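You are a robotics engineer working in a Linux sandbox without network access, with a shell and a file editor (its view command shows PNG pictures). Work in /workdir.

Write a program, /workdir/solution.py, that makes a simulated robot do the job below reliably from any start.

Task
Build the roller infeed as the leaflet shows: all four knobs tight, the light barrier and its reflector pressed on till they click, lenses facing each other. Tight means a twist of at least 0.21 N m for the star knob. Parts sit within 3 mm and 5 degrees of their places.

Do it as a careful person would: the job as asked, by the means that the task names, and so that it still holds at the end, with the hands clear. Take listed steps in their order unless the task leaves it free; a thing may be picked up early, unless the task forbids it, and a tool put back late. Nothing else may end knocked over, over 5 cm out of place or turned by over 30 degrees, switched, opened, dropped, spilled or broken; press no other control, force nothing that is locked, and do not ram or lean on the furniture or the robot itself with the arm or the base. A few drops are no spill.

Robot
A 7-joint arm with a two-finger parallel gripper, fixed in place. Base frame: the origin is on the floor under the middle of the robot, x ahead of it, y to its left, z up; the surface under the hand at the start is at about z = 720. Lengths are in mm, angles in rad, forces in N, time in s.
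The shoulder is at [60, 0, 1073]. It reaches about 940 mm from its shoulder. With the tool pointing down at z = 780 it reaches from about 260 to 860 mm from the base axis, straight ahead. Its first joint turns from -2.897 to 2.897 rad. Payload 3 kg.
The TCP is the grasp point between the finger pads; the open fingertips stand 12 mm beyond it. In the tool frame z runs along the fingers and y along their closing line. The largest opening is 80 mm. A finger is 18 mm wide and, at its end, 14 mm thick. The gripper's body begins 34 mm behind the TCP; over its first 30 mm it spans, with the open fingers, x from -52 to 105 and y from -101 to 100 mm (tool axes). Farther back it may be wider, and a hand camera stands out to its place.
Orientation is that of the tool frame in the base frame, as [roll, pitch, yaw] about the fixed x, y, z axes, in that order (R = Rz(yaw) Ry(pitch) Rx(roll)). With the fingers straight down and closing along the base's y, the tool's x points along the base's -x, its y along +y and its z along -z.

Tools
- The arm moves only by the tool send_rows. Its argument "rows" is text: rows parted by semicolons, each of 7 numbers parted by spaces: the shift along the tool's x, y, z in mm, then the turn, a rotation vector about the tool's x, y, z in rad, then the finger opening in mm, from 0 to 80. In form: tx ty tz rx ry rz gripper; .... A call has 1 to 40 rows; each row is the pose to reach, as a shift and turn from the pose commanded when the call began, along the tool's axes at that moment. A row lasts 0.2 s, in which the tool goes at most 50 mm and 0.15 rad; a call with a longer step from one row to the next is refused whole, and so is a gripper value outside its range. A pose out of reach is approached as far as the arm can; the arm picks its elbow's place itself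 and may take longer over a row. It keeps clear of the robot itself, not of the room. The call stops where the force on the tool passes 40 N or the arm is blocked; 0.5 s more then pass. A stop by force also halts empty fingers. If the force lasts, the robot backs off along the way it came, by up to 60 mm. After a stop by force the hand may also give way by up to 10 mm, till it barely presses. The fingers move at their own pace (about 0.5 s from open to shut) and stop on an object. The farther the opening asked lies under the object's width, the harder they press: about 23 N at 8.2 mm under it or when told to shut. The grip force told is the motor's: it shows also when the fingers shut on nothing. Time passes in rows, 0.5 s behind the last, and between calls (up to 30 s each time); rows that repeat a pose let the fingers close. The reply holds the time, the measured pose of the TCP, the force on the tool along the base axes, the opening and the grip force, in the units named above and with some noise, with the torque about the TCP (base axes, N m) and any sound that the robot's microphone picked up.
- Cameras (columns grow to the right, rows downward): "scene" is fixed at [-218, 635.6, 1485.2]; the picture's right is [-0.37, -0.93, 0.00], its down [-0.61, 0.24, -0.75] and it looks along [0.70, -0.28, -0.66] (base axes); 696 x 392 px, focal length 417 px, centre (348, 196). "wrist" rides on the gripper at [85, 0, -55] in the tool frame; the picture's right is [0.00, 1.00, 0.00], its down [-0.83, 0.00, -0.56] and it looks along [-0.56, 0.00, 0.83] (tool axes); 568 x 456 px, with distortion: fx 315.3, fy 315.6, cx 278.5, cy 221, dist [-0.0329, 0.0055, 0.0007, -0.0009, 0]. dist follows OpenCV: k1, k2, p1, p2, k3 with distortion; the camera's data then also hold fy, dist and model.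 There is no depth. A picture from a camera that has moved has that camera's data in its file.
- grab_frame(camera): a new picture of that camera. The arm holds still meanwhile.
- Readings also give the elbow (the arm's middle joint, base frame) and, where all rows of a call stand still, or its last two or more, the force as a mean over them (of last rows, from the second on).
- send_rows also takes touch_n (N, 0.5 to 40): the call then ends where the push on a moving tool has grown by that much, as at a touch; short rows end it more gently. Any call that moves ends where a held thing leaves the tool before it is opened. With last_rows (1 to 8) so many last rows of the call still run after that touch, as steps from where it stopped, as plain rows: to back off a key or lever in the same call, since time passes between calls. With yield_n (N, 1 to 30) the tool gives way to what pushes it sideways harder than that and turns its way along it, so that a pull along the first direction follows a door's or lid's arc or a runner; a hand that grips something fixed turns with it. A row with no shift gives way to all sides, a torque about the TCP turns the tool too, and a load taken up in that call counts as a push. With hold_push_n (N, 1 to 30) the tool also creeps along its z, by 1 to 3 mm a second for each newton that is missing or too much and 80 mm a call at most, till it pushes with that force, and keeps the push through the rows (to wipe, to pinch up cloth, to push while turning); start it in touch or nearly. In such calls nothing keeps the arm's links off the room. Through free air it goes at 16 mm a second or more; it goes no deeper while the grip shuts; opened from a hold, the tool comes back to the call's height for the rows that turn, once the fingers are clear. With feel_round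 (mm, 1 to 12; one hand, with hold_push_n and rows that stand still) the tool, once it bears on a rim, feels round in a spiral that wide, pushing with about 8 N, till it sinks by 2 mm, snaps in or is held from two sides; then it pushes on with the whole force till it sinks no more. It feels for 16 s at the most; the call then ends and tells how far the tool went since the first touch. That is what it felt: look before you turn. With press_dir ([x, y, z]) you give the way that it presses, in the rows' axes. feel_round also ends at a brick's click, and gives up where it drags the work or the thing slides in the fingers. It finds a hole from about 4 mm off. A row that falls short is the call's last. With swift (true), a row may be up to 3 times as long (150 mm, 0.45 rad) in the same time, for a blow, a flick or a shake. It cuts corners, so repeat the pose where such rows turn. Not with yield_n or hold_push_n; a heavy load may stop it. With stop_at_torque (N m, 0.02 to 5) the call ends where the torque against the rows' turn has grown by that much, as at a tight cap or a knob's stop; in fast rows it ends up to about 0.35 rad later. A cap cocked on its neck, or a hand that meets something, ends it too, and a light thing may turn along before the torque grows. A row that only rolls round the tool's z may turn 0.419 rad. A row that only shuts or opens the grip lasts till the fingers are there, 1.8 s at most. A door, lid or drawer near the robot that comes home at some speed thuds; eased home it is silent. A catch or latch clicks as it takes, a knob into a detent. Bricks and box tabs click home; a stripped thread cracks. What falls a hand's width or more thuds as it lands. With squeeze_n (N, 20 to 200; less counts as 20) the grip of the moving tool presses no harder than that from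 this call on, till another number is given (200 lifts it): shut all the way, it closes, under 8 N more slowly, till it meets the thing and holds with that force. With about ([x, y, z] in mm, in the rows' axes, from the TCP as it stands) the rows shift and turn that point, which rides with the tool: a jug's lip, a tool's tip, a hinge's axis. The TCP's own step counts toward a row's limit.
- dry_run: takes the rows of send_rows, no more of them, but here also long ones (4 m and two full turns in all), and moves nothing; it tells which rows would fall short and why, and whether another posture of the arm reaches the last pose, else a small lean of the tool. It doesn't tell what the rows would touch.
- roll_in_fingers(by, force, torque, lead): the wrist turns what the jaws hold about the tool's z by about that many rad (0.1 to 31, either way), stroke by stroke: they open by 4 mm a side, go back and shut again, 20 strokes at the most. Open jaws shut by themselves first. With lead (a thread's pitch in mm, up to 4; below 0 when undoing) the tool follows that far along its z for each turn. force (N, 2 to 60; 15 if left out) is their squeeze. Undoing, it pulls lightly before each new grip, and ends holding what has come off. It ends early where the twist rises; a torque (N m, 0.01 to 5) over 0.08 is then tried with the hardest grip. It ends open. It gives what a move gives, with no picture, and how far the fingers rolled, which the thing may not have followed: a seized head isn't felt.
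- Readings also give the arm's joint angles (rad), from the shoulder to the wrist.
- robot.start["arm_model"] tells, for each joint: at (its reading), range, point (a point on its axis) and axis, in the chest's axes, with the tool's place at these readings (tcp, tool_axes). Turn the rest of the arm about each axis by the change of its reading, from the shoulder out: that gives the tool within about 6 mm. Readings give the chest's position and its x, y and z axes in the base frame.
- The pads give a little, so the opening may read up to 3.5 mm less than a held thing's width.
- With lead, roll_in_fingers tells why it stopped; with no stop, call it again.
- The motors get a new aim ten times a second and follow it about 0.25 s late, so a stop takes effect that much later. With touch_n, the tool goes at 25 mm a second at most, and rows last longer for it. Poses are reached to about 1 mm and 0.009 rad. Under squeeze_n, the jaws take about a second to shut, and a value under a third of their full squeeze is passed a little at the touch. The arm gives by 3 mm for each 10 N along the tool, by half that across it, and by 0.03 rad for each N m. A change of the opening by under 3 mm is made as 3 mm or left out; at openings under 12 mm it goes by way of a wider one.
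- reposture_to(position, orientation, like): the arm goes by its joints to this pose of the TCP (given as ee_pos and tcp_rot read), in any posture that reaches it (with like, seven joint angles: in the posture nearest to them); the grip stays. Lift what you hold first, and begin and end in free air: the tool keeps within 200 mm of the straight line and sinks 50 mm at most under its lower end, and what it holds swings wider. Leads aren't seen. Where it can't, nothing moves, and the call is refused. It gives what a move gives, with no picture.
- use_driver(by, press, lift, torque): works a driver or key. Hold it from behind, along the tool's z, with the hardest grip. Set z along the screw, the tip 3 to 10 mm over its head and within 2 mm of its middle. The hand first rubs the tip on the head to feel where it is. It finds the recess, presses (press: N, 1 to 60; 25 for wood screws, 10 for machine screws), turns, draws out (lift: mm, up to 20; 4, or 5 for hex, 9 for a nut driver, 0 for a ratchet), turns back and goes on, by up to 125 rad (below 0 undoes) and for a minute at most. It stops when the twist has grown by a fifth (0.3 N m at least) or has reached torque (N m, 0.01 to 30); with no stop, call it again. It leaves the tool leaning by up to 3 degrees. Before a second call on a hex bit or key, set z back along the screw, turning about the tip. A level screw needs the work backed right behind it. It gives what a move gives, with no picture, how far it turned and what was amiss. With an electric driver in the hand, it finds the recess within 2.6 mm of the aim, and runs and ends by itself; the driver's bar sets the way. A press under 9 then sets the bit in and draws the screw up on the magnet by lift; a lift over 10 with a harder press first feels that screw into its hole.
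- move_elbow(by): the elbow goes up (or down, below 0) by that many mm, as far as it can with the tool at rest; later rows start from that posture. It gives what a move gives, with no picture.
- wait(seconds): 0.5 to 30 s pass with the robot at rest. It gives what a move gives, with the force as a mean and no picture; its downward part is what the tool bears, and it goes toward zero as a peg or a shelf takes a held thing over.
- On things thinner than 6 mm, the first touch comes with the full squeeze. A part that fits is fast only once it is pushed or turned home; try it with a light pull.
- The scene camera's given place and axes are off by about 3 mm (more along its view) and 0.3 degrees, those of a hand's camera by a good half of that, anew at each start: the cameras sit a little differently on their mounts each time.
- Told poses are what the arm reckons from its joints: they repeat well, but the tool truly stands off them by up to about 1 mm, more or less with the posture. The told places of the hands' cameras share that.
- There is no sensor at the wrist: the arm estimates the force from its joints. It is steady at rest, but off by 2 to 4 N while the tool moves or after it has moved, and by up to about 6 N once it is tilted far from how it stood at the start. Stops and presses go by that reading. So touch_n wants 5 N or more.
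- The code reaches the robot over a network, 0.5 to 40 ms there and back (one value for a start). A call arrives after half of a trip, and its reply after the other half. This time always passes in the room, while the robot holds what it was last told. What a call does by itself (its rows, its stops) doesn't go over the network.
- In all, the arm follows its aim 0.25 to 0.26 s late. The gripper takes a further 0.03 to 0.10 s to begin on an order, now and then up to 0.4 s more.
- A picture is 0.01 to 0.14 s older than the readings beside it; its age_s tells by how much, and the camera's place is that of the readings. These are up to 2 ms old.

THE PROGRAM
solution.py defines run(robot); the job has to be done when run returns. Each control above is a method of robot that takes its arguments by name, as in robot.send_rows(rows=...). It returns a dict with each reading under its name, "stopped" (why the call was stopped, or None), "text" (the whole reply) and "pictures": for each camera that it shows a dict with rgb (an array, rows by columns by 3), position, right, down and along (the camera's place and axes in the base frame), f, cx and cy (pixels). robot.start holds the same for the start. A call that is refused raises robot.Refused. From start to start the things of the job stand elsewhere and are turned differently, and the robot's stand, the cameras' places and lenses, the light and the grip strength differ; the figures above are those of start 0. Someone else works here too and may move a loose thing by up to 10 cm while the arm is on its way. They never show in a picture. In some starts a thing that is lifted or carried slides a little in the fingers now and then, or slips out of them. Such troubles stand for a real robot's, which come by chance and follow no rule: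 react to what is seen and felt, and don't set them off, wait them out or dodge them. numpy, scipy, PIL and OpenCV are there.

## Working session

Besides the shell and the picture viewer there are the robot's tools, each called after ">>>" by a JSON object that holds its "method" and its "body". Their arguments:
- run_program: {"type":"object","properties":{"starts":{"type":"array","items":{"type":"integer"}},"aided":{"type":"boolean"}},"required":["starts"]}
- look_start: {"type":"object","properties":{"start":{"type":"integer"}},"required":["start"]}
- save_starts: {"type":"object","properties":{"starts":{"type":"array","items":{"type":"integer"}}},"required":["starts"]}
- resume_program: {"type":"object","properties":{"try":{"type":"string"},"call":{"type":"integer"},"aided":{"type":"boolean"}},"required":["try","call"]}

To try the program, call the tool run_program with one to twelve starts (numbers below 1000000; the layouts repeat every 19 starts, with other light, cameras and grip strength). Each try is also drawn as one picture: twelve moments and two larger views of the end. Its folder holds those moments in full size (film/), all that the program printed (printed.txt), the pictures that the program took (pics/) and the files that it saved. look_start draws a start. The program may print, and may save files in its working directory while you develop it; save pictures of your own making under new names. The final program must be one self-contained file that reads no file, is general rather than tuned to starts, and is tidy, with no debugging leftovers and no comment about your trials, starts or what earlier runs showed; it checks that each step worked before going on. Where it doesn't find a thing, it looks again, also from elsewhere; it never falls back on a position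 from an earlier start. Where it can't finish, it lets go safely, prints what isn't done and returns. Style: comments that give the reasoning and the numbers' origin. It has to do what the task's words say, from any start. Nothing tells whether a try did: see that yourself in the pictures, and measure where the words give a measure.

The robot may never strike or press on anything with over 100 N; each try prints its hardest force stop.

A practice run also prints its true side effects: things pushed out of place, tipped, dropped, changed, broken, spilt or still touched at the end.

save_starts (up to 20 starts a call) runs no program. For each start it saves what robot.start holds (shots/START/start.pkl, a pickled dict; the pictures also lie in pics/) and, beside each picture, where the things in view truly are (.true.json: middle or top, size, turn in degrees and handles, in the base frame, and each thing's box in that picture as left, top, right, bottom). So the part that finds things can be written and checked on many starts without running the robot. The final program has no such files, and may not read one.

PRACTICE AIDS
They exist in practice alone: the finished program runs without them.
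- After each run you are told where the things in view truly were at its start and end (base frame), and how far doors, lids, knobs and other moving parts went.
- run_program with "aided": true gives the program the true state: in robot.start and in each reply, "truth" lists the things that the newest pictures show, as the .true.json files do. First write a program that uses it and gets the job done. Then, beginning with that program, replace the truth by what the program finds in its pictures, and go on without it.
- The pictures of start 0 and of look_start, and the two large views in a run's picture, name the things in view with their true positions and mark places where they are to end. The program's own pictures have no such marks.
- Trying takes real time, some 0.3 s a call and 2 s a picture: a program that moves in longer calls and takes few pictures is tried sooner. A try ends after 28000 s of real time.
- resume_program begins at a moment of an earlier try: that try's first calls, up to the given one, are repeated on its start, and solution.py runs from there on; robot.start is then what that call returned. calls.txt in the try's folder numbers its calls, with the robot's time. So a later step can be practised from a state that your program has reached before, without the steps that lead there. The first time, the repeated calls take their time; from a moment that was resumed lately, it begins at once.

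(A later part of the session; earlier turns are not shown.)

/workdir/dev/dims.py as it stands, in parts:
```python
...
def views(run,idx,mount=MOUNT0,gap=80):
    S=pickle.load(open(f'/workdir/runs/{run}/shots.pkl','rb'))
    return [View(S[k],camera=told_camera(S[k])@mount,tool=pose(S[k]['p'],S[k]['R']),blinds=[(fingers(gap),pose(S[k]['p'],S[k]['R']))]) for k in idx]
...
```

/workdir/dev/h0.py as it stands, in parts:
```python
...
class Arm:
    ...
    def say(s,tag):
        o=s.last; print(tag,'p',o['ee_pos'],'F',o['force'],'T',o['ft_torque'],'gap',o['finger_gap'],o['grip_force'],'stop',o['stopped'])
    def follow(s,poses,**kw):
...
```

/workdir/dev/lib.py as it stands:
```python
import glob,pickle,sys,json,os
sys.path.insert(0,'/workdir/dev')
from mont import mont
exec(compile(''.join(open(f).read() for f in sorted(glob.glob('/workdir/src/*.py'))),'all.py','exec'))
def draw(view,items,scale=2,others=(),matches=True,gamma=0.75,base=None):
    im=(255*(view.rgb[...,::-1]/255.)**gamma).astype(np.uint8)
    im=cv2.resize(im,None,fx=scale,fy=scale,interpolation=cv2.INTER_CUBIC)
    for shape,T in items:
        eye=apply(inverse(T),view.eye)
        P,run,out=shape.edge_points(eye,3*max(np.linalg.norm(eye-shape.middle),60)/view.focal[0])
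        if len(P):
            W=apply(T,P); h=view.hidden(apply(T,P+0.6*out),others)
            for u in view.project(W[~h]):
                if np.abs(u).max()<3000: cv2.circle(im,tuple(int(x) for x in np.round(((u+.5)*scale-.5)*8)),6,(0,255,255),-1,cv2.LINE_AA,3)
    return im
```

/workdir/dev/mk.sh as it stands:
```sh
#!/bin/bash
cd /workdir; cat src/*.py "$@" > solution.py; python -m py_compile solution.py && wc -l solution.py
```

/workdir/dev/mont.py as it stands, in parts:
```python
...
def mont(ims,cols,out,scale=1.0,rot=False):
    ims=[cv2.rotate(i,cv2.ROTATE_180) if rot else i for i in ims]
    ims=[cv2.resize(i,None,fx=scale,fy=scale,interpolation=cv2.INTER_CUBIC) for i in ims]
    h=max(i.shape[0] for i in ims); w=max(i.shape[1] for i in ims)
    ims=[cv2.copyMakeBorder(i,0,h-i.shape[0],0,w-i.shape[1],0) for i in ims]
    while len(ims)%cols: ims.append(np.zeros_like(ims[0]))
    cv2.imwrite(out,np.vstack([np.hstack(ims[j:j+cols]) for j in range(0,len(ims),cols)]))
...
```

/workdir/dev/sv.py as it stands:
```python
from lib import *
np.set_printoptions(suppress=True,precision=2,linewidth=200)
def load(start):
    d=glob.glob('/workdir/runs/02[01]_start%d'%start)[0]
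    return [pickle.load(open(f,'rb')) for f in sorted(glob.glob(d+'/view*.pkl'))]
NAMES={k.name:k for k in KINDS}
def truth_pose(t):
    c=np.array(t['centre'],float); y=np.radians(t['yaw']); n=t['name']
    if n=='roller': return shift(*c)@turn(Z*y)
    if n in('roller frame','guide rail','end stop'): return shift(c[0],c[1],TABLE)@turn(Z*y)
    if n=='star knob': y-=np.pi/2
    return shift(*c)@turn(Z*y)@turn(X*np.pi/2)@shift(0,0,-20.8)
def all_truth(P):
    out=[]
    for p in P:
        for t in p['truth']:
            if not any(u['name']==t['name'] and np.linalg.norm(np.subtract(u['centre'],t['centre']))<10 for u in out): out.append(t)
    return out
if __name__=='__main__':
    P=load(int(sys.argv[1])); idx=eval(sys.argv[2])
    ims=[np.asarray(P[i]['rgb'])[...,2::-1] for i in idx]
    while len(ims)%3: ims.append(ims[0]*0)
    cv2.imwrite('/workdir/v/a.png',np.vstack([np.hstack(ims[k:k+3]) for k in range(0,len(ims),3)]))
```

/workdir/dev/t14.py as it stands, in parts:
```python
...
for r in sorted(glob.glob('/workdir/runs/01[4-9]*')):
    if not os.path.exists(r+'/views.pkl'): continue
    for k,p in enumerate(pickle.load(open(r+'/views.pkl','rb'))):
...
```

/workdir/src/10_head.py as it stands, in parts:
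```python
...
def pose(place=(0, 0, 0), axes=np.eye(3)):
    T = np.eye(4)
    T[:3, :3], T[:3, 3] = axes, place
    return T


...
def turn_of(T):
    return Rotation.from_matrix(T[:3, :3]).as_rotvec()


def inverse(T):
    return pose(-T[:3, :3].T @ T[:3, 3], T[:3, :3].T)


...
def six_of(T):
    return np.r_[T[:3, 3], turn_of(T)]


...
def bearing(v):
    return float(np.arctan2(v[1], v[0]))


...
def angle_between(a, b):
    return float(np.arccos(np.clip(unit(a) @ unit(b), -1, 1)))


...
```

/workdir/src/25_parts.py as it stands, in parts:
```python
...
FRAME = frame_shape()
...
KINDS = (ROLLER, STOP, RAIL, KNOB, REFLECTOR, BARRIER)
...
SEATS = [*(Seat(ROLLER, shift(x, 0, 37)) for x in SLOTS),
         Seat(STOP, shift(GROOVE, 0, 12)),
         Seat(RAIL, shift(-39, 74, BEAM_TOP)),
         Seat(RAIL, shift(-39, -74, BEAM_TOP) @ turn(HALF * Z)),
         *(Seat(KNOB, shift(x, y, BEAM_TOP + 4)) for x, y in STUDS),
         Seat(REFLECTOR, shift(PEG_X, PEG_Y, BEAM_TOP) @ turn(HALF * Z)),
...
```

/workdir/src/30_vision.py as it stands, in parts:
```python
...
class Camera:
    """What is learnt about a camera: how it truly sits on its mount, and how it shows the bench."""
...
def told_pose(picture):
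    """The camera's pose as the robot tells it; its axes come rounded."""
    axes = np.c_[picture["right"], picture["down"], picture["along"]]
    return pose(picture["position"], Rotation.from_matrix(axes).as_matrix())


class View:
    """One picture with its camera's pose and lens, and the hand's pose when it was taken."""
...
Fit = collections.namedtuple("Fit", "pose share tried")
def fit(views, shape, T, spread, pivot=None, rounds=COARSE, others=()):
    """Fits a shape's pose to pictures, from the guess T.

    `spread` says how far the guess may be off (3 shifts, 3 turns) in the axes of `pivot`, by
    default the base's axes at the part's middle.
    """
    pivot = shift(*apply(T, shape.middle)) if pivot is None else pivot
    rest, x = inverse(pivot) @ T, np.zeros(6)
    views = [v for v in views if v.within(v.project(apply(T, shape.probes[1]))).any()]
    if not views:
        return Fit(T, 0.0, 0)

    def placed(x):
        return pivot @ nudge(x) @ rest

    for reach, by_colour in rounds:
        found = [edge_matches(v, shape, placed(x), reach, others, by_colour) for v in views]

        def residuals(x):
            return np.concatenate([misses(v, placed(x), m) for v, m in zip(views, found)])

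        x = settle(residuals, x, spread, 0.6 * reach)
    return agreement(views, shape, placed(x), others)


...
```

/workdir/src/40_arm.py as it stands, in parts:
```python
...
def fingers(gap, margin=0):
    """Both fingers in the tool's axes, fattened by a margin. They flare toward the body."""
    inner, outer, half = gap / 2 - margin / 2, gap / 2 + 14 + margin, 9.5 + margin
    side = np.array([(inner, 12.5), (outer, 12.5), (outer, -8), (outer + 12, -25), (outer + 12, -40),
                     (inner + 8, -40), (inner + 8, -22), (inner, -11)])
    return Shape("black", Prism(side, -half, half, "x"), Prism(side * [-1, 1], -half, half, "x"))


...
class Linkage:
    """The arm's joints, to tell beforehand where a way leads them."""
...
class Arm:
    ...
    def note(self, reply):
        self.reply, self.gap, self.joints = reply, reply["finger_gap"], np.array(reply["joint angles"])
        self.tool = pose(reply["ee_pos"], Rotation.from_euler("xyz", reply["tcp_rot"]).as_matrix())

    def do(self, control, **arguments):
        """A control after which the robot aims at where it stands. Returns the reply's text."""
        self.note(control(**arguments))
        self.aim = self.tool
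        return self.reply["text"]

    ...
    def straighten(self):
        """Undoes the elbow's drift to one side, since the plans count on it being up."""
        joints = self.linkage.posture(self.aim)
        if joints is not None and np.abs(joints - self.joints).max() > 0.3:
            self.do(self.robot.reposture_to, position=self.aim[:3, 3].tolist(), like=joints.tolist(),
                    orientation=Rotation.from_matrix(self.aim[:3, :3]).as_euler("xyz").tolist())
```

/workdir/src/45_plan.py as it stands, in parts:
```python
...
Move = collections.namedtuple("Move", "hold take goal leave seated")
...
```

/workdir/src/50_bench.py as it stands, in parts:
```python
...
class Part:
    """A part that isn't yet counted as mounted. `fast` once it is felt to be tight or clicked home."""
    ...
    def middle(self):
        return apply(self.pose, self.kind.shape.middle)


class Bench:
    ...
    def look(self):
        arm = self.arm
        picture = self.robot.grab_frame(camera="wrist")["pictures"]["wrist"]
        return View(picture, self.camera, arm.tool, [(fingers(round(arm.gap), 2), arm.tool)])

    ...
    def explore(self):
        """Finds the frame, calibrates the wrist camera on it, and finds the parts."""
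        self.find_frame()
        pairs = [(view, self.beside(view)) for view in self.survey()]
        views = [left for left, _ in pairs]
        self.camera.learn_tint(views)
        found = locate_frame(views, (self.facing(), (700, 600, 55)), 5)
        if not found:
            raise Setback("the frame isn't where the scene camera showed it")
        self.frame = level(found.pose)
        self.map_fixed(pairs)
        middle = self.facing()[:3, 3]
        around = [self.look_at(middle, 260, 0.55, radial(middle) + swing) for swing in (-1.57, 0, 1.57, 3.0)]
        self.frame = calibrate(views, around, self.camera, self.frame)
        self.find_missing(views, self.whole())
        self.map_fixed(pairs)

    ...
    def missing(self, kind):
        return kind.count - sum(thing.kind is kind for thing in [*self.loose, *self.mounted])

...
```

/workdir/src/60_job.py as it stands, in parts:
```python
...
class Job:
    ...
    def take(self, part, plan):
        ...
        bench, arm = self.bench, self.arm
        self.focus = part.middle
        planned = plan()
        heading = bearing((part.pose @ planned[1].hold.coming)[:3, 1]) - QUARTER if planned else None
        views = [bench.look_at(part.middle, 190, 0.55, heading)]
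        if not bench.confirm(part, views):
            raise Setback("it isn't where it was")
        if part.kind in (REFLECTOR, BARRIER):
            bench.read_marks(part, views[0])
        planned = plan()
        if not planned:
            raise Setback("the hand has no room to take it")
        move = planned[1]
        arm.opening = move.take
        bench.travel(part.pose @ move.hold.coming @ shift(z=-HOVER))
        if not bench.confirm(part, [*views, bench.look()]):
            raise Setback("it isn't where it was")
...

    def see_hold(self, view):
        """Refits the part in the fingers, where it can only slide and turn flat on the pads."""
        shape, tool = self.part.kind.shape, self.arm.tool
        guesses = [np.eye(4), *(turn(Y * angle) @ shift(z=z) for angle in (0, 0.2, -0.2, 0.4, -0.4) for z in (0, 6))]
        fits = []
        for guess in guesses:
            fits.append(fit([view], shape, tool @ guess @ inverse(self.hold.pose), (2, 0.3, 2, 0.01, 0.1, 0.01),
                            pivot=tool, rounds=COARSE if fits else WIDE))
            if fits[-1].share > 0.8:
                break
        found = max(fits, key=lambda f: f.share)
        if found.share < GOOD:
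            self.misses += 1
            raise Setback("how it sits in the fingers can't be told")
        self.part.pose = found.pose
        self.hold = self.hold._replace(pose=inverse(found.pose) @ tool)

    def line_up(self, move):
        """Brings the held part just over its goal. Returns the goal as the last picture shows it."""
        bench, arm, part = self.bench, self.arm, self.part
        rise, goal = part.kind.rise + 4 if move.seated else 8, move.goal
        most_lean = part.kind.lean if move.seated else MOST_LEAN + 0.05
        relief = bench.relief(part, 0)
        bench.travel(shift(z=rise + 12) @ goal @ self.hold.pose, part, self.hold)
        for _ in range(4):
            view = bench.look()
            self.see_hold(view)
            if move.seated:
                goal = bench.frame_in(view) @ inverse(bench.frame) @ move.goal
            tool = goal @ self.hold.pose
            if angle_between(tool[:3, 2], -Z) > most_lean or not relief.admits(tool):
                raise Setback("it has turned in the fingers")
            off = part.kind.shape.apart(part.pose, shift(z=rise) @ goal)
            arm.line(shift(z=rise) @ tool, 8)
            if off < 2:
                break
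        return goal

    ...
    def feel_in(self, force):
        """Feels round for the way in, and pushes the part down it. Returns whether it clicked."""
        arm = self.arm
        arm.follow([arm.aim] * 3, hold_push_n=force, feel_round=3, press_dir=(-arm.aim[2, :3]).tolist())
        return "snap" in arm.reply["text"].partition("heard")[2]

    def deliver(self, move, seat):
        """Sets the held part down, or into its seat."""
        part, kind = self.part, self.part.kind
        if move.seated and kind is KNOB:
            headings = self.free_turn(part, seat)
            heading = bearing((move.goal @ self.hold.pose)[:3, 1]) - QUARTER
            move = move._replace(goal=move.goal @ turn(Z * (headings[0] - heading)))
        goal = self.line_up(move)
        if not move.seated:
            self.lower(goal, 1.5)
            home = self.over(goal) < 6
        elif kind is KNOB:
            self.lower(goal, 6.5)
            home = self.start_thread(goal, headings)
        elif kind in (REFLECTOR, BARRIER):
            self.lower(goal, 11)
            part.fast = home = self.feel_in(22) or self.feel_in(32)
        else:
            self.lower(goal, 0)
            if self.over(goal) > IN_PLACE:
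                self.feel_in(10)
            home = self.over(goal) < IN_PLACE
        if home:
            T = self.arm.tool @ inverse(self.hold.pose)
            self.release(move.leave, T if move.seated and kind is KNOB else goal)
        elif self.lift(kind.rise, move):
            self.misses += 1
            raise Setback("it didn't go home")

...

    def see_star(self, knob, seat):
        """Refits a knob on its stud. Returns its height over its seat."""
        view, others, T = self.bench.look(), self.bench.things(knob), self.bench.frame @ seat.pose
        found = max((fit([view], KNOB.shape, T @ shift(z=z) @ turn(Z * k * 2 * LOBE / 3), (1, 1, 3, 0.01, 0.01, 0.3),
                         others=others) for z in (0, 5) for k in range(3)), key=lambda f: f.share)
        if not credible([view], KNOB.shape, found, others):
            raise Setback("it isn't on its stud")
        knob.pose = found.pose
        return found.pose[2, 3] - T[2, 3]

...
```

```bash
cd /workdir; cat > dev/x_log.py <<'E'


# ---- development wrapper ----
import pickle, time, traceback
np.set_printoptions(suppress=True, precision=2, linewidth=220)
RESUME = None
class Proxy:
    def __init__(s, robot):
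        s.r, s.n, s.f, s.t0, s.start, s.Refused, s.truth, s.metas = robot, 0, open('log.txt', 'w'), time.time(), robot.start, robot.Refused, None, []
        s.clock = 0
    def log(s, *a):
        print('%4d %4.0f %4.0f' % (s.n, time.time() - s.t0, s.clock), *a, file=s.f, flush=True)
    def __getattr__(s, name):
        def call(**k):
            o = getattr(s.r, name)(**k); s.n += 1; s.last = o; s.clock = o.get('clock', s.clock)
            if o.get('truth'): s.truth = o['truth']
            if name != 'grab_frame':
                extra = o['text'].split(']]')[-1].replace('\n', ' ')[:170]
                rows = k.pop('rows', '')
                s.log('  .', name[:4], rows.count(';') + 1, {a: b for a, b in k.items() if a not in ('press_dir', 'like', 'position', 'orientation')} or '', o['ee_pos'], 'F', o['force'], 'Tz', o['ft_torque'][2], 'gap', o['finger_gap'], 'q3 %.2f' % o['joint angles'][2], extra)
            return o
        return call
def short(x):
    if isinstance(x, np.ndarray) and x.shape == (4, 4): return str(np.r_[x[:3, 3], turn_of(x)])
    if isinstance(x, Move): return 'Move(hold %s w%.0f take %s leave %s goal %s lean %.0f %s)' % (short(x.hold.pose), x.hold.width, x.take, x.leave, short(x.goal), np.degrees(angle_between((x.goal @ x.hold.pose)[:3, 2], -Z)), 'SEAT' if x.seated else 'stop')
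    if isinstance(x, Part): return '%s@%s' % (x.kind.name, x.middle.round(1))
    if isinstance(x, Seat): return 'seat%d' % [s is x for s in SEATS].index(True)
    if isinstance(x, Fit): return 'Fit(%.2f/%d)' % x[1:]
    if isinstance(x, (tuple, list)): return '[' + ' '.join(map(short, x[:4])) + ']'
    if isinstance(x, (float, np.floating)): return '%.2f' % x
    if isinstance(x, View): return 'v%d' % x.n
    return '' if callable(x) else str(x)[:60]
plain_run, plain_look = run, Bench.look
def run(robot):
    P = Proxy(robot); G = globals(); fits = []; jobs = []
    def look(self):
        v = plain_look(self); v.n = P.n; v.truth = P.last.get('truth')
        p = {k: x for k, x in P.last['pictures']['wrist'].items() if k != 'rgb'}; j = jobs[0]
        with open('views.pkl', 'ab') as f:
            pickle.dump(dict(p, n=P.n, tool=self.arm.tool, gap=self.arm.gap, truth=v.truth, mount=self.camera.mount, tint=self.camera.tint, frame=self.frame, mounted=len(self.mounted),
                loose=[(q.kind.name, q.pose) for q in self.loose], held=j.part and ([q is j.part for q in self.loose].index(True), j.hold.pose)), f)
        return v
    Bench.look = look
    def true_of(part):
        ts = [t for t in P.truth or [] if t['name'] == part.kind.name]
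        if not ts: return ''
        t = min(ts, key=lambda t: np.linalg.norm(t['centre'] - part.middle))
        return 'truth off %s yaw %s tilt %s' % ((part.middle - t['centre']).round(1), t['yaw'], t['tilt'])
    plain_agreement = agreement
    def agree(*a, **k):
        f = plain_agreement(*a, **k); fits.append(f); return f
    G['agreement'] = agree
    def spy(cls, name, after=None):
        plain = getattr(cls, name)
        def wrapped(self, *a, **k):
            n0 = len(fits); before = self.hold.pose if name == 'see_hold' else a[0].pose if name in ('confirm', 'read_marks') else None
            try: r = plain(self, *a, **k)
            except Exception as e:
                P.log(name, short(a), 'RAISED', repr(e), short(fits[n0:][-4:])); raise
            P.log(name, short(a), '->', short(r), short(fits[n0:][-4:]) if len(fits) > n0 else '', after(self, a, r, before) if after else ''); del fits[:]
            return r
        setattr(cls, name, wrapped)
    spy(Bench, 'confirm', lambda s, a, r, b: 'moved %s %s' % (six_of(inverse(b) @ a[0].pose), true_of(a[0])))
    spy(Bench, 'read_marks', lambda s, a, r, b: 'turned %s' % turn_of(inverse(b) @ a[0].pose))
    spy(Bench, 'frame_in', lambda s, a, r, b: 'd %s' % (six_of(inverse(s.frame) @ r) * [1, 1, 1, 1e3, 1e3, 1e3]))
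    spy(Bench, 'find_missing', lambda s, a, r, b: 'missing %s; last %s' % ([k.name for k in KINDS if s.missing(k)], [(short(p), p.pose[2, :3].round(2), true_of(p)) for p in s.loose[-1:]]))
    spy(Bench, 'search'); spy(Bench, 'review', lambda s, a, r, b: len(s.loose)); spy(Bench, 'explore', lambda s, a, r, b: six_of(s.camera.mount))
    spy(Job, 'see_hold', lambda s, a, r, b: 'slid %s %s' % (six_of(inverse(s.hold.pose) @ b), true_of(s.part)))
    spy(Job, 'plan'); spy(Job, 'lower', lambda s, a, r, b: 'off %s' % six_of(inverse(a[0]) @ s.arm.tool @ inverse(s.hold.pose)))
    spy(Job, 'feel_in'); spy(Job, 'lift'); spy(Job, 'start_thread'); spy(Job, 'free_turn', lambda s, a, r, b: len(r))
    spy(Job, 'see_star', lambda s, a, r, b: 'yaw %.0f %s' % (np.degrees(bearing(a[0].pose[:3, 0])) % 72, true_of(a[0])))
    plain_fill, plain_init = Job.fill, Job.__init__
    def init(self, r):
        plain_init(self, r); jobs.append(self)
    Job.__init__ = init
    def fill(self, seat):
        b = self.bench; P.log('=== FILL', short(seat), seat.kind.name)
        pickle.dump(dict(n=P.n, frame=b.frame, mount=b.camera.mount, tint=b.camera.tint, fixed=b.fixed.astype(np.float16), spots=b.spots, mounted=len(b.mounted), loose=[(p.kind.name, p.pose) for p in b.loose], opening=b.arm.opening, aim=b.arm.aim, camera=b.arm.camera, linkage=b.arm.linkage.__dict__), open('state%02d.pkl' % len(b.mounted), 'wb'))
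        plain_fill(self, seat)
    Job.fill = fill
    if RESUME:
        S = pickle.load(open(RESUME, 'rb')); P.n = S['n']
        class A(Arm):
            def __init__(a, r):
                a.robot, a.linkage = r, Linkage.__new__(Linkage); a.linkage.__dict__.update(S['linkage']); a.camera = S['camera']
                a.do(r.send_rows, rows='0 0 0 0 0 0 %s' % S['opening']); a.opening = S['opening']
        G['Arm'] = A
        def build(self):
            b = self.bench; b.frame, b.camera.mount, b.camera.tint, b.fixed, b.spots = S['frame'], S['mount'], S['tint'], S['fixed'].astype(np.float32), S['spots']
            b.mounted = SEATS[:S['mounted']]; b.loose = [Part({k.name: k for k in KINDS}[n], T) for n, T in S['loose']]
            if 'experiment' in G: return experiment(self, P)
            for seat in SEATS[S['mounted']:]: self.fill(seat)
        Job.build = build
    try: plain_run(P)
    except Exception: print(traceback.format_exc()[-900:])
    print('calls', P.n, 'real %.0f' % (time.time() - P.t0), 'sim %.0f' % P.clock)
E
dev/mk.sh dev/x_log.py
```

```text
1952 solution.py
```

>>> {"method": "run_program", "body": {"starts": [19], "aided": true}}

```text
start 19: the program ran to its end; ended at 578 s after 292 calls; force stops 0; side effects: none; picture: runs/025_start19/film.png
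truly, at the start (base frame, mm): roller frame middle [574.0, 394.0, 748.0], turned -45.0 degrees; roller middle [194.0, 463.0, 741.0], turned 44.0 degrees; roller middle [230.0, 498.0, 741.0], turned 44.0 degrees; roller middle [266.0, 533.0, 741.0], turned 44.0 degrees; roller middle [273.0, 319.0, 735.0], turned -135.0 degrees; roller middle [325.0, 616.0, 741.0], turned 44.0 degrees; roller middle [466.0, 728.0, 735.0], turned -12.0 degrees; guide rail middle [410.0, 357.0, 734.0], turned -48.0 degrees; guide rail middle [376.0, 304.0, 734.0], turned 138.0 degrees; end stop middle [878.0, 148.0, 753.0], turned 66.0 degrees; star knob middle [722.0, 63.0, 735.0], turned -27.0 degrees; star knob middle [784.0, 254.0, 735.0], turned 107.0 degrees; star knob middle [574.0, 104.0, 735.0], turned -34.0 degrees; star knob middle [735.0, 212.0, 735.0], turned 115.0 degrees; light barrier middle [638.0, 135.0, 730.0], turned -55.0 degrees; reflector middle [668.0, 12.0, 728.0], turned -135.0 degrees
truly, at the end (base frame, mm): roller frame middle [574.0, 394.0, 748.0], turned -45.0 degrees; roller middle [194.0, 463.0, 741.0], turned 44.0 degrees; roller middle [230.0, 498.0, 741.0], turned 44.0 degrees; roller middle [266.0, 533.0, 741.0], turned 44.0 degrees; roller middle [273.0, 319.0, 735.0], turned -135.0 degrees; roller middle [324.0, 616.0, 741.0], turned 44.0 degrees; roller middle [466.0, 728.0, 735.0], turned -12.0 degrees; guide rail middle [410.0, 357.0, 734.0], turned -48.0 degrees; guide rail middle [376.0, 304.0, 734.0], turned 138.0 degrees; end stop middle [878.0, 148.0, 753.0], turned 66.0 degrees; star knob middle [722.0, 63.0, 735.0], turned -27.0 degrees; star knob middle [784.0, 254.0, 735.0], turned 107.0 degrees; star knob middle [574.0, 104.0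, 735.0], turned -34.0 degrees; star knob middle [735.0, 212.0, 735.0], turned 115.0 degrees; light barrier middle [638.0, 135.0, 730.0], turned -55.0 degrees; reflector middle [668.0, 12.0, 728.0], turned -135.0 degrees
roller: the hand met something on its way down
roller: the hand met something on its way down
roller: the hand met something on its way down
roller: the hand met something on its way down
roller: the hand met something on its way down
roller: the hand met something on its way down
roller: the hand met something on its way down
roller: the hand met something on its way down
roller: the hand met something on its way down
roller: the hand met something on its way down
roller: the hand met something on its way down
roller: the hand met something on its way down
roller: the hand met something on its way down
roller: the hand met something on its way down
roller: it isn't where it was
roller: the hand met something on its way down
Stopped: no try with the roller worked.
Not mounted: roller, roller, roller, roller, roller, roller, end stop, guide rail, guide rail, star knob, star knob, star knob, star knob, reflector, light barrier.
calls 292 real 276 sim 578
```

```bash
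cd /workdir; sed -n '/FILL/,$p' runs/025_start19/log.txt | head -40 | cut -c1-260; grep -n -B8 -A3 "False" runs/025_start19/log.txt | tail -14 | cut -c1-260
```

```text
  52   60   62 === FILL seat0 roller
  52   60   62 plan [[guide rail@[409.6 357.1 734. ]] seat7] -> [guide rail@[409.6 357.1 734. ] Move(hold [ 30.   -13.9   20.     3.14   0.     0.  ] w4 take 19.9 leave 19.9 goal [597.85 474.38 765.5   -0.     0.    -0.78] lean 0 SEAT)]  
  52   60   62 plan [[] seat0] -> None  
  52   61   62 plan [[roller@[325.  616.7 741. ] roller@[265.9 532.9 741. ] roller@[466.2 728.3 735. ] roller@[229.4 499.1 735. ]] seat0] -> [roller@[325.  616.7 741. ] Move(hold [ 0.   25.    5.2   1.93 -1.93  0.52] w30 take 46 leave 46 goal [478.97 487.93 75
  52   61   62 plan [[roller@[325.  616.7 741. ]] seat0] -> [roller@[325.  616.7 741. ] Move(hold [ 0.   25.    5.2   1.93 -1.93  0.52] w30 take 46 leave 46 goal [478.97 487.93 756.7   -0.     0.    -0.78] lean 30 SEAT)]  
  53   66   87   . send 13  [364.2, 575.9, 828.9] F [0.0, 0.4, 0.4] Tz -0.14 gap 80.2 q3 0.13 
  54   67   87 confirm [roller@[327.9 613.7 741. ] [v54]] -> True [Fit(0.81/162) Fit(0.79/156) Fit(0.81/162)] moved [-0.01 -4.16 -0.   -0.   -0.    0.01] truth off [ 2.9 -2.3 -0. ] yaw 44.0 tilt 7
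  54   68   87 plan [[roller@[327.9 613.7 741. ]] seat0] -> [roller@[327.9 613.7 741. ] Move(hold [ 0.   25.    5.2   1.93 -1.93  0.52] w30 take 46 leave 46 goal [478.97 487.93 756.7   -0.     0.    -0.78] lean 30 SEAT)]  
  55   69   91   . send 17  [302.7, 647.7, 774.0] F [1.5, -0.8, 0.1] Tz -0.07 gap 46.0 q3 -0.07 
  56   70   91 confirm [roller@[327.5 614.1 741. ] [v54 v56]] -> True [Fit(0.71/370) Fit(0.52/358) Fit(0.67/210)] moved [-0.01  0.53 -0.    0.   -0.    0.  ] truth off [ 2.5 -1.9 -0. ] yaw 44.0 tilt 7
  57   70   94   . send 8 {'touch_n': 8} [309.6, 636.4, 751.6] F [1.3, 1.2, 2.8] Tz -0.14 gap 46.0 q3 -0.07  stopped in row 8: the force on the tool changed by as much as was asked; the commanded pose now lies on the row's line, as far along as the tool got
  58   71   95   . send 4 {'touch_n': 8} [309.7, 636.0, 751.6] F [0.2, 0.2, 1.2] Tz -0.13 gap 46.0 q3 -0.06  stopped in row 4: the force on the tool changed by as much as was asked; the commanded pose now lies on the row's line, as far along as the tool got
  59   72   97   . send 6 {'touch_n': 15} [300.4, 651.8, 781.4] F [1.0, 0.2, 0.7] Tz -0.22 gap 46.0 q3 -0.06 
  60   73  103   . send 25  [270.3, 619.5, 933.3] F [1.3, -0.1, 0.6] Tz -0.02 gap 46.0 q3 -0.29 
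  61   74  104   . repo 1  [269.7, 619.0, 933.6] F [2.0, 0.7, 1.2] Tz -0.09 gap 46.0 q3 0.04 
  62   74  105   . send 3  [269.6, 619.1, 933.3] F [1.9, 0.5, 1.3] Tz -0.03 gap 80.2 q3 0.05 
  64   76  109   . send 16  [324.7, 525.9, 918.2] F [-0.6, 0.4, 2.0] Tz -0.04 gap 80.2 q3 0.24 
  66   78  113   . send 16  [380.0, 617.2, 933.5] F [0.1, -1.4, 0.0] Tz 0.03 gap 80.2 q3 0.37 
  67   78  114   . repo 1  [380.7, 617.7, 933.4] F [0.3, 0.3, 0.0] Tz 0.06 gap 80.2 q3 -0.05 
  68   79  114 confirm [roller@[325.4 616.  741. ] [v63 v65 v68]] -> True [Fit(0.72/327) Fit(0.73/325) Fit(0.75/108)] moved [-0.2   2.88 -0.   -0.    0.   -0.  ] truth off [ 0.4 -0.  -0. ] yaw 44.0 tilt 6
  68   79  114 confirm [roller@[193. 464. 735.] [v68]] -> False [Fit(0.48/27) Fit(0.45/31) Fit(0.48/27)] moved [0. 0. 0. 0. 0. 0.] truth off [-1.  1. -6.] yaw 44.0 tilt 0
  68   79  114 confirm [roller@[467.1 730.  732.7] [v65]] -> True [Fit(0.71/59) Fit(0.84/61) Fit(0.84/61)] moved [-0.5  -1.83 -2.32  0.05 -0.   -0.02] truth off [ 1.1  2.  -2.3] yaw -12.0 tilt 0
  68   79  114 confirm [roller@[229.  497.3 735. ] [v63 v68]] -> True [Fit(0.77/186) Fit(0.77/178) Fit(0.72/80)] moved [-1.59 -1.03 -0.    0.   -0.    0.  ] truth off [-1.  -0.7 -6. ] yaw 44.0 tilt 0
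  68   79  114 confirm [roller@[265.1 533.5 741. ] [v63 v65 v68]] -> True [Fit(0.71/333) Fit(0.73/332) Fit(0.68/96)] moved [-0.21  0.99  0.   -0.    0.   -0.  ] truth off [-0.9  0.5  0. ] yaw 44.0 tilt 0
  68   79  114 review [[v63 v65 v68]] -> None  14
  68   80  114 find_missing [[v63 v65 v68] [[325.03 616.7  720.     0.     0.     0.  ] [480 480 72]]] -> True [Fit(0.74/168)] missing []; last [('roller@[192.4 462.4 735. ]', array([-0., -0.,  1.]), 'truth off [-1.6 -0.6 -6. ] yaw 44.0 tilt 0')]
  68   80  114 search [[325.03 616.7  741.  ]] -> None  
  68   80  114 plan [[guide rail@[409.6 357.1 734. ]] seat7] -> [guide rail@[409.6 357.1 734. ] Move(hold [ 30.   -13.9   20.     3.14   0.     0.  ] w4 take 19.9 leave 19.9 goal [597.85 474.38 765.5   -0.     0.    -0.78] lean 0 SEAT)]  
  68   80  114 plan [[] seat0] -> None  
  68   80  114 plan [[roller@[325.4 616.  741. ] roller@[265.1 533.5 741. ] roller@[467.1 730.  732.7] roller@[229.  497.3 735. ]] seat0] -> [roller@[325.4 616.  741. ] Move(hold [ 0.   25.    5.2   1.93 -1.93  0.52] w30 take 46 leave 46 goal [478.97 487.93 75
  68   81  114 plan [[roller@[325.4 616.  741. ]] seat0] -> [roller@[325.4 616.  741. ] Move(hold [ 0.   25.    5.2   1.93 -1.93  0.52] w30 take 46 leave 46 goal [478.97 487.93 756.7   -0.     0.    -0.78] lean 30 SEAT)]  
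  69   82  120   . send 12  [363.9, 576.0, 830.0] F [0.1, 0.1, 2.0] Tz -0.07 gap 80.2 q3 0.06 
  70   83  120 confirm [roller@[327.9 613.4 741. ] [v70]] -> True [Fit(0.78/163) Fit(0.80/156) Fit(0.78/163)] moved [ 0.06 -3.61 -0.   -0.    0.   -0.  ] truth off [ 2.9 -2.6 -0. ] yaw 44.0 tilt 6
  70   83  120 plan [[roller@[327.9 613.4 741. ]] seat0] -> [roller@[327.9 613.4 741. ] Move(hold [ 0.   25.    5.2   1.93 -1.93  0.52] w30 take 46 leave 46 goal [478.97 487.93 756.7   -0.     0.    -0.78] lean 30 SEAT)]  
  71   84  124   . send 17  [301.6, 648.7, 776.0] F [0.2, -0.1, 0.5] Tz -0.12 gap 46.0 q3 -0.13 
  72   85  124 confirm [roller@[327.4 614.2 741. ] [v70 v72]] -> True [Fit(0.72/369) Fit(0.48/352) Fit(0.69/209)] moved [ 0.19  0.94 -0.01 -0.    0.   -0.  ] truth off [ 2.4 -1.8 -0. ] yaw 44.0 tilt 6
  73   86  126   . send 8 {'touch_n': 8} [308.9, 636.7, 751.7] F [-0.1, -0.5, 2.3] Tz -0.12 gap 46.0 q3 -0.13  stopped in row 8: the force on the tool changed by as much as was asked; the commanded pose now lies on the row's line, as far along as the tool got
  74   86  128   . send 4 {'touch_n': 8} [309.2, 636.9, 751.6] F [-0.3, -0.4, 1.9] Tz -0.13 gap 46.0 q3 -0.13  stopped in row 4: the force on the tool changed by as much as was asked; the commanded pose now lies on the row's line, as far along as the tool got
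  75   87  130   . send 6 {'touch_n': 15} [299.6, 652.4, 781.3] F [1.4, 0.5, 1.1] Tz -0.26 gap 46.0 q3 -0.12 
  76   89  136   . send 26  [270.5, 618.3, 933.8] F [0.1, -0.2, 1.1] Tz -0.01 gap 46.0 q3 -0.37 
339- 241  232  470 search [[324.54 616.9  740.55]] -> None  
--
391- 272  259  534 plan [[guide rail@[409.6 357.1 734. ]] seat7] -> [guide rail@[409.6 357.1 734. ] Move(hold [ 30.   -13.9   20.     3.14   0.     0.  ] w4 take 19.9 leave 19.9 goal [597.85 474.38 765.5   -0.     0.    -0.78] lean 0 SEAT)]  
392- 272  259  534 plan [[] seat0] -> None  
393- 272  260  534 plan [[roller@[324.8 616.8 740.6] roller@[265.2 533.4 741. ] roller@[467.2 730.5 732.7] roller@[230.  498.1 741.5]] seat0] -> [roller@[324.8 616.8 740.6] Move(hold [ 0.   45.04  3.86  2.08 -2.08  0.27] w30 take 36 leave 40 goal [478.97 487.9
394- 272  260  534 plan [[roller@[324.8 616.8 740.6]] seat0] -> [roller@[324.8 616.8 740.6] Move(hold [ 0.   45.04  3.86  2.08 -2.08  0.27] w30 take 36 leave 40 goal [478.97 487.93 756.7   -0.     0.    -0.78] lean 15 SEAT)]  
395- 273  261  539   . send 12  [363.8, 575.8, 830.3] F [-0.2, 0.2, 0.6] Tz -0.13 gap 79.8 q3 0.05 
396- 274  262  539 confirm [roller@[326.9 614.3 740.6] [v274]] -> True [Fit(0.80/159) Fit(0.79/155) Fit(0.80/159)] moved [-0.18 -3.26 -0.03 -0.   -0.    0.  ] truth off [ 1.9 -2.7 -0.4] yaw 44.0 tilt 4
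397- 274  262  539 plan [[roller@[326.9 614.3 740.6]] seat0] -> [roller@[326.9 614.3 740.6] Move(hold [ 0.   45.04  3.86  2.08 -2.08  0.27] w30 take 36 leave 40 goal [478.97 487.93 756.7   -0.     0.    -0.78] lean 15 SEAT)]  
398- 275  263  543   . send 16  [297.4, 661.4, 776.6] F [2.0, 0.7, 0.1] Tz -0.25 gap 35.7 q3 -0.09 
399: 276  264  543 confirm [roller@[326.9 614.3 740.6] [v274 v276]] -> False [Fit(0.56/332) Fit(0.51/330) Fit(0.53/174)] moved [0. 0. 0. 0. 0. 0.] truth off [ 1.9 -2.7 -0.4] yaw 44.0 tilt 4
400- 277  264  546   . send 6 {'touch_n': 15} [298.7, 674.9, 808.4] F [3.0, 0.0, 0.4] Tz -0.17 gap 35.7 q3 -0.08 
401- 278  265  551   . send 24  [269.2, 619.2, 933.7] F [1.2, 0.1, 1.5] Tz -0.07 gap 35.7 q3 -0.42 
402- 279  266  553   . repo 1  [270.0, 619.0, 933.4] F [1.2, 1.2, 0.3] Tz -0.08 gap 35.7 q3 0.04 
```

```bash
cd /workdir/dev; cat > rv.py <<'E'
from sv import *
import time
def views_of(run):
    d=glob.glob('/workdir/runs/%s*'%run)[0]; out={}
    with open(d+'/views.pkl','rb') as f:
        while True:
            try: p=pickle.load(f)
            except EOFError: break
            p['dir']=d; out[p['n']]=p
    return out
def view_of(p):
    if 'rgb' not in p: p['rgb']=cv2.imread(p['dir']+'/pics/%03d_wrist.png'%(p['n']+p.get('dn',0)))[...,::-1]
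    c=Camera(); c.mount,c.tint=p['mount'],p['tint']; v=View(p,c,p['tool'],[(fingers(round(p['gap']),2),p['tool'])]); v.n=p['n']; return v
def things_of(p):
    L=[(NAMES[n].shape,T) for n,T in p['loose']]
    if p['held']: L[p['held'][0]]=(L[p['held'][0]][0],p['tool']@inverse(p['held'][1]))
    return [(FRAME,p['frame'])]+[(s.kind.shape,p['frame']@s.pose) for s in SEATS[:p['mounted']]]+L
if __name__=='__main__':
    A=views_of(sys.argv[1]); ims=[]; sc=float(sys.argv[3]) if len(sys.argv)>3 else 1.5
    for n in eval(sys.argv[2]):
        n=min(k for k in A if k>=n); v=view_of(A[n]); th=things_of(A[n]); im=draw(v,th if len(sys.argv)<5 else [],sc,th); cv2.putText(im,str(n),(5,20),0,0.7,(0,0,255),2); ims.append(im)
    mont(ims,min(len(ims),int(2000/(568*sc))),'/workdir/v/a.png')
E
python rv.py 025 "[54,56,276,63]" 1.7
```

```text
[ WARN:0@0.474] global loadsave.cpp:275 findDecoder imread_('/workdir/runs/025_start19/pics/056_wrist.png'): can't open/read file: check file path/integrity
Traceback (most recent call last):
  File "/workdir/dev/rv.py", line 21, in <module>
    n=min(k for k in A if k>=n); v=view_of(A[n]); th=things_of(A[n]); im=draw(v,th if len(sys.argv)<5 else [],sc,th); cv2.putText(im,str(n),(5,20),0,0.7,(0,0,255),2); ims.append(im)
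                                   ~~~~~~~^^^^^^
  File "/workdir/dev/rv.py", line 12, in view_of
    if 'rgb' not in p: p['rgb']=cv2.imread(p['dir']+'/pics/%03d_wrist.png'%(p['n']+p.get('dn',0)))[...,::-1]
                                ~~~~~~~~~~~~~~~~~~~~~~~~~~~~~~~~~~~~~~~~~~~~~~~~~~~~~~~~~~~~~~~~~~^^^^^^^^^^
TypeError: 'NoneType' object is not subscriptable
```

View /workdir/v/a.png

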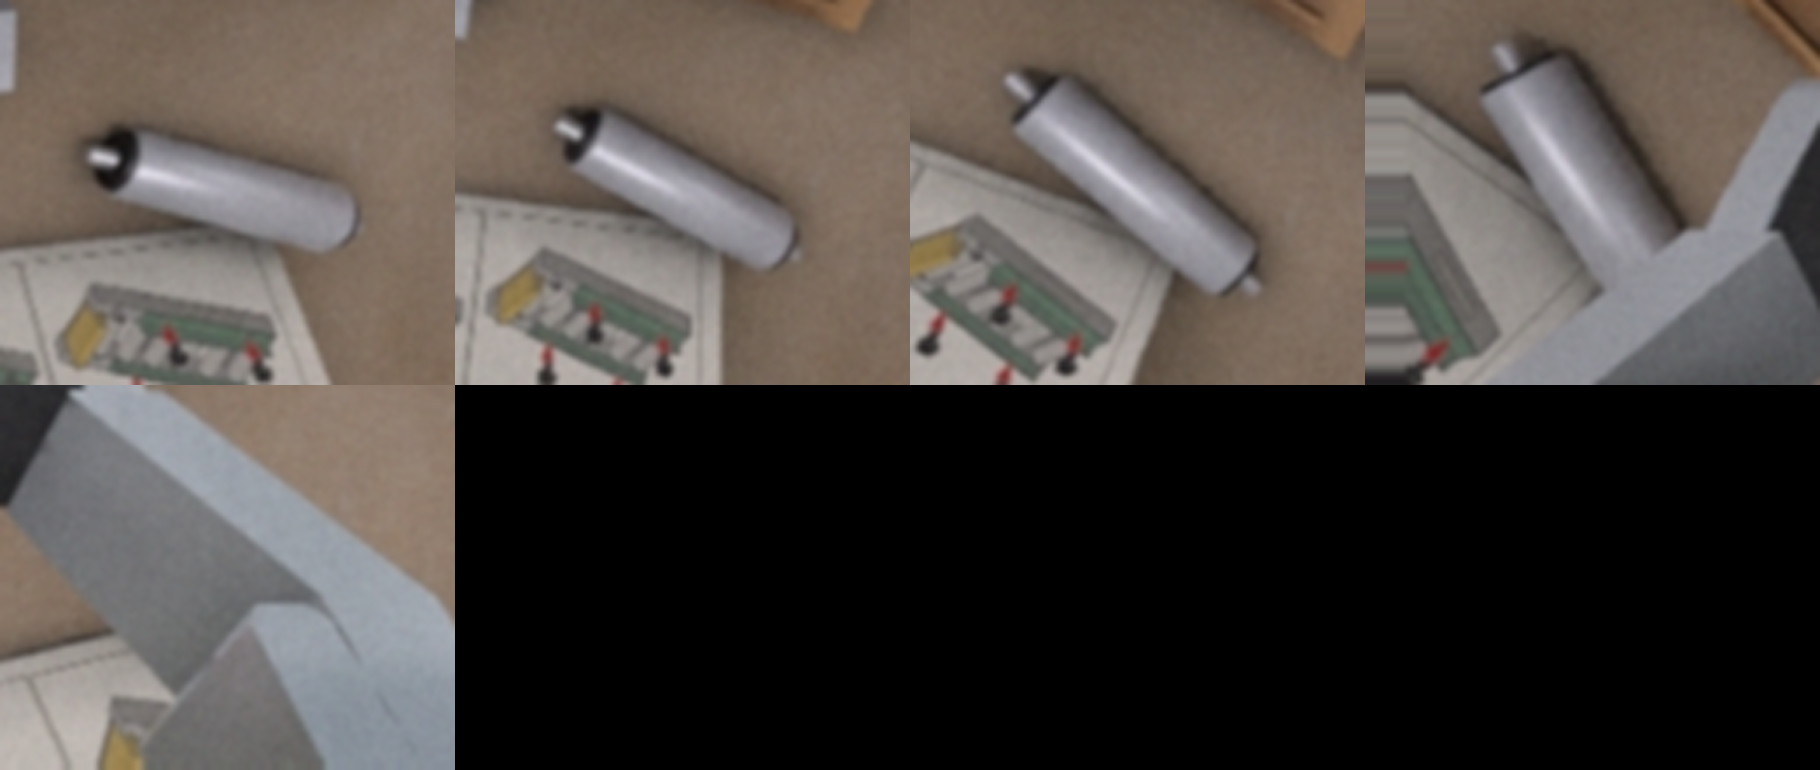

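```bash
cd /workdir; ls runs/025_start19/pics | grep png | tr '\n' ' ' | cut -c1-900; ls runs/025_start19/pics | wc -l; grep -c grab runs/025_start19/calls.txt
```

```text
000_scene.png 000_wrist.png 001_scene.png 003_wrist.png 006_wrist.png 008_wrist.png 010_wrist.png 012_wrist.png 015_wrist.png 017_wrist.png 019_wrist.png 023_wrist.png 025_wrist.png 027_wrist.png 029_wrist.png 032_wrist.png 034_wrist.png 036_wrist.png 038_wrist.png 042_wrist.png 044_wrist.png 046_wrist.png 049_wrist.png 052_wrist.png 054_wrist.png 057_wrist.png 060_wrist.png 063_wrist.png 065_wrist.png 074_wrist.png 077_wrist.png 080_wrist.png 083_wrist.png 085_wrist.png 094_wrist.png 096_wrist.png 100_wrist.png 102_wrist.png 105_wrist.png 113_wrist.png 115_wrist.png 119_wrist.png 121_wrist.png 124_wrist.png 132_wrist.png 134_wrist.png 138_wrist.png 140_wrist.png 142_wrist.png 151_wrist.png 153_wrist.png 156_wrist.png 159_wrist.png 161_wrist.png 169_wrist.png 171_wrist.png 174_wrist.png 177_wrist.png 179_wrist.png 187_wrist.png 189_wrist.png 192_wrist.png 195_wrist.png 197_wrist.png 204_
208
102
```

```bash
cd /workdir/dev; python - <<'E'
s=open('rv.py').read()
s=s.replace("    return out\n","    for p,f in zip(list(out.values())[::-1],sorted(glob.glob(d+'/pics/*_wrist.png'),key=lambda f:-int(os.path.basename(f).split('_')[0]))): p['file']=f\n    return out\n",1)
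s=s.replace("p['dir']+'/pics/%03d_wrist.png'%(p['n']+p.get('dn',0))","p['file']")
open('rv.py','w').write(s)
E
python rv.py 025 "[54,56,276,63]" 1.7
```

```text
(no output)
```

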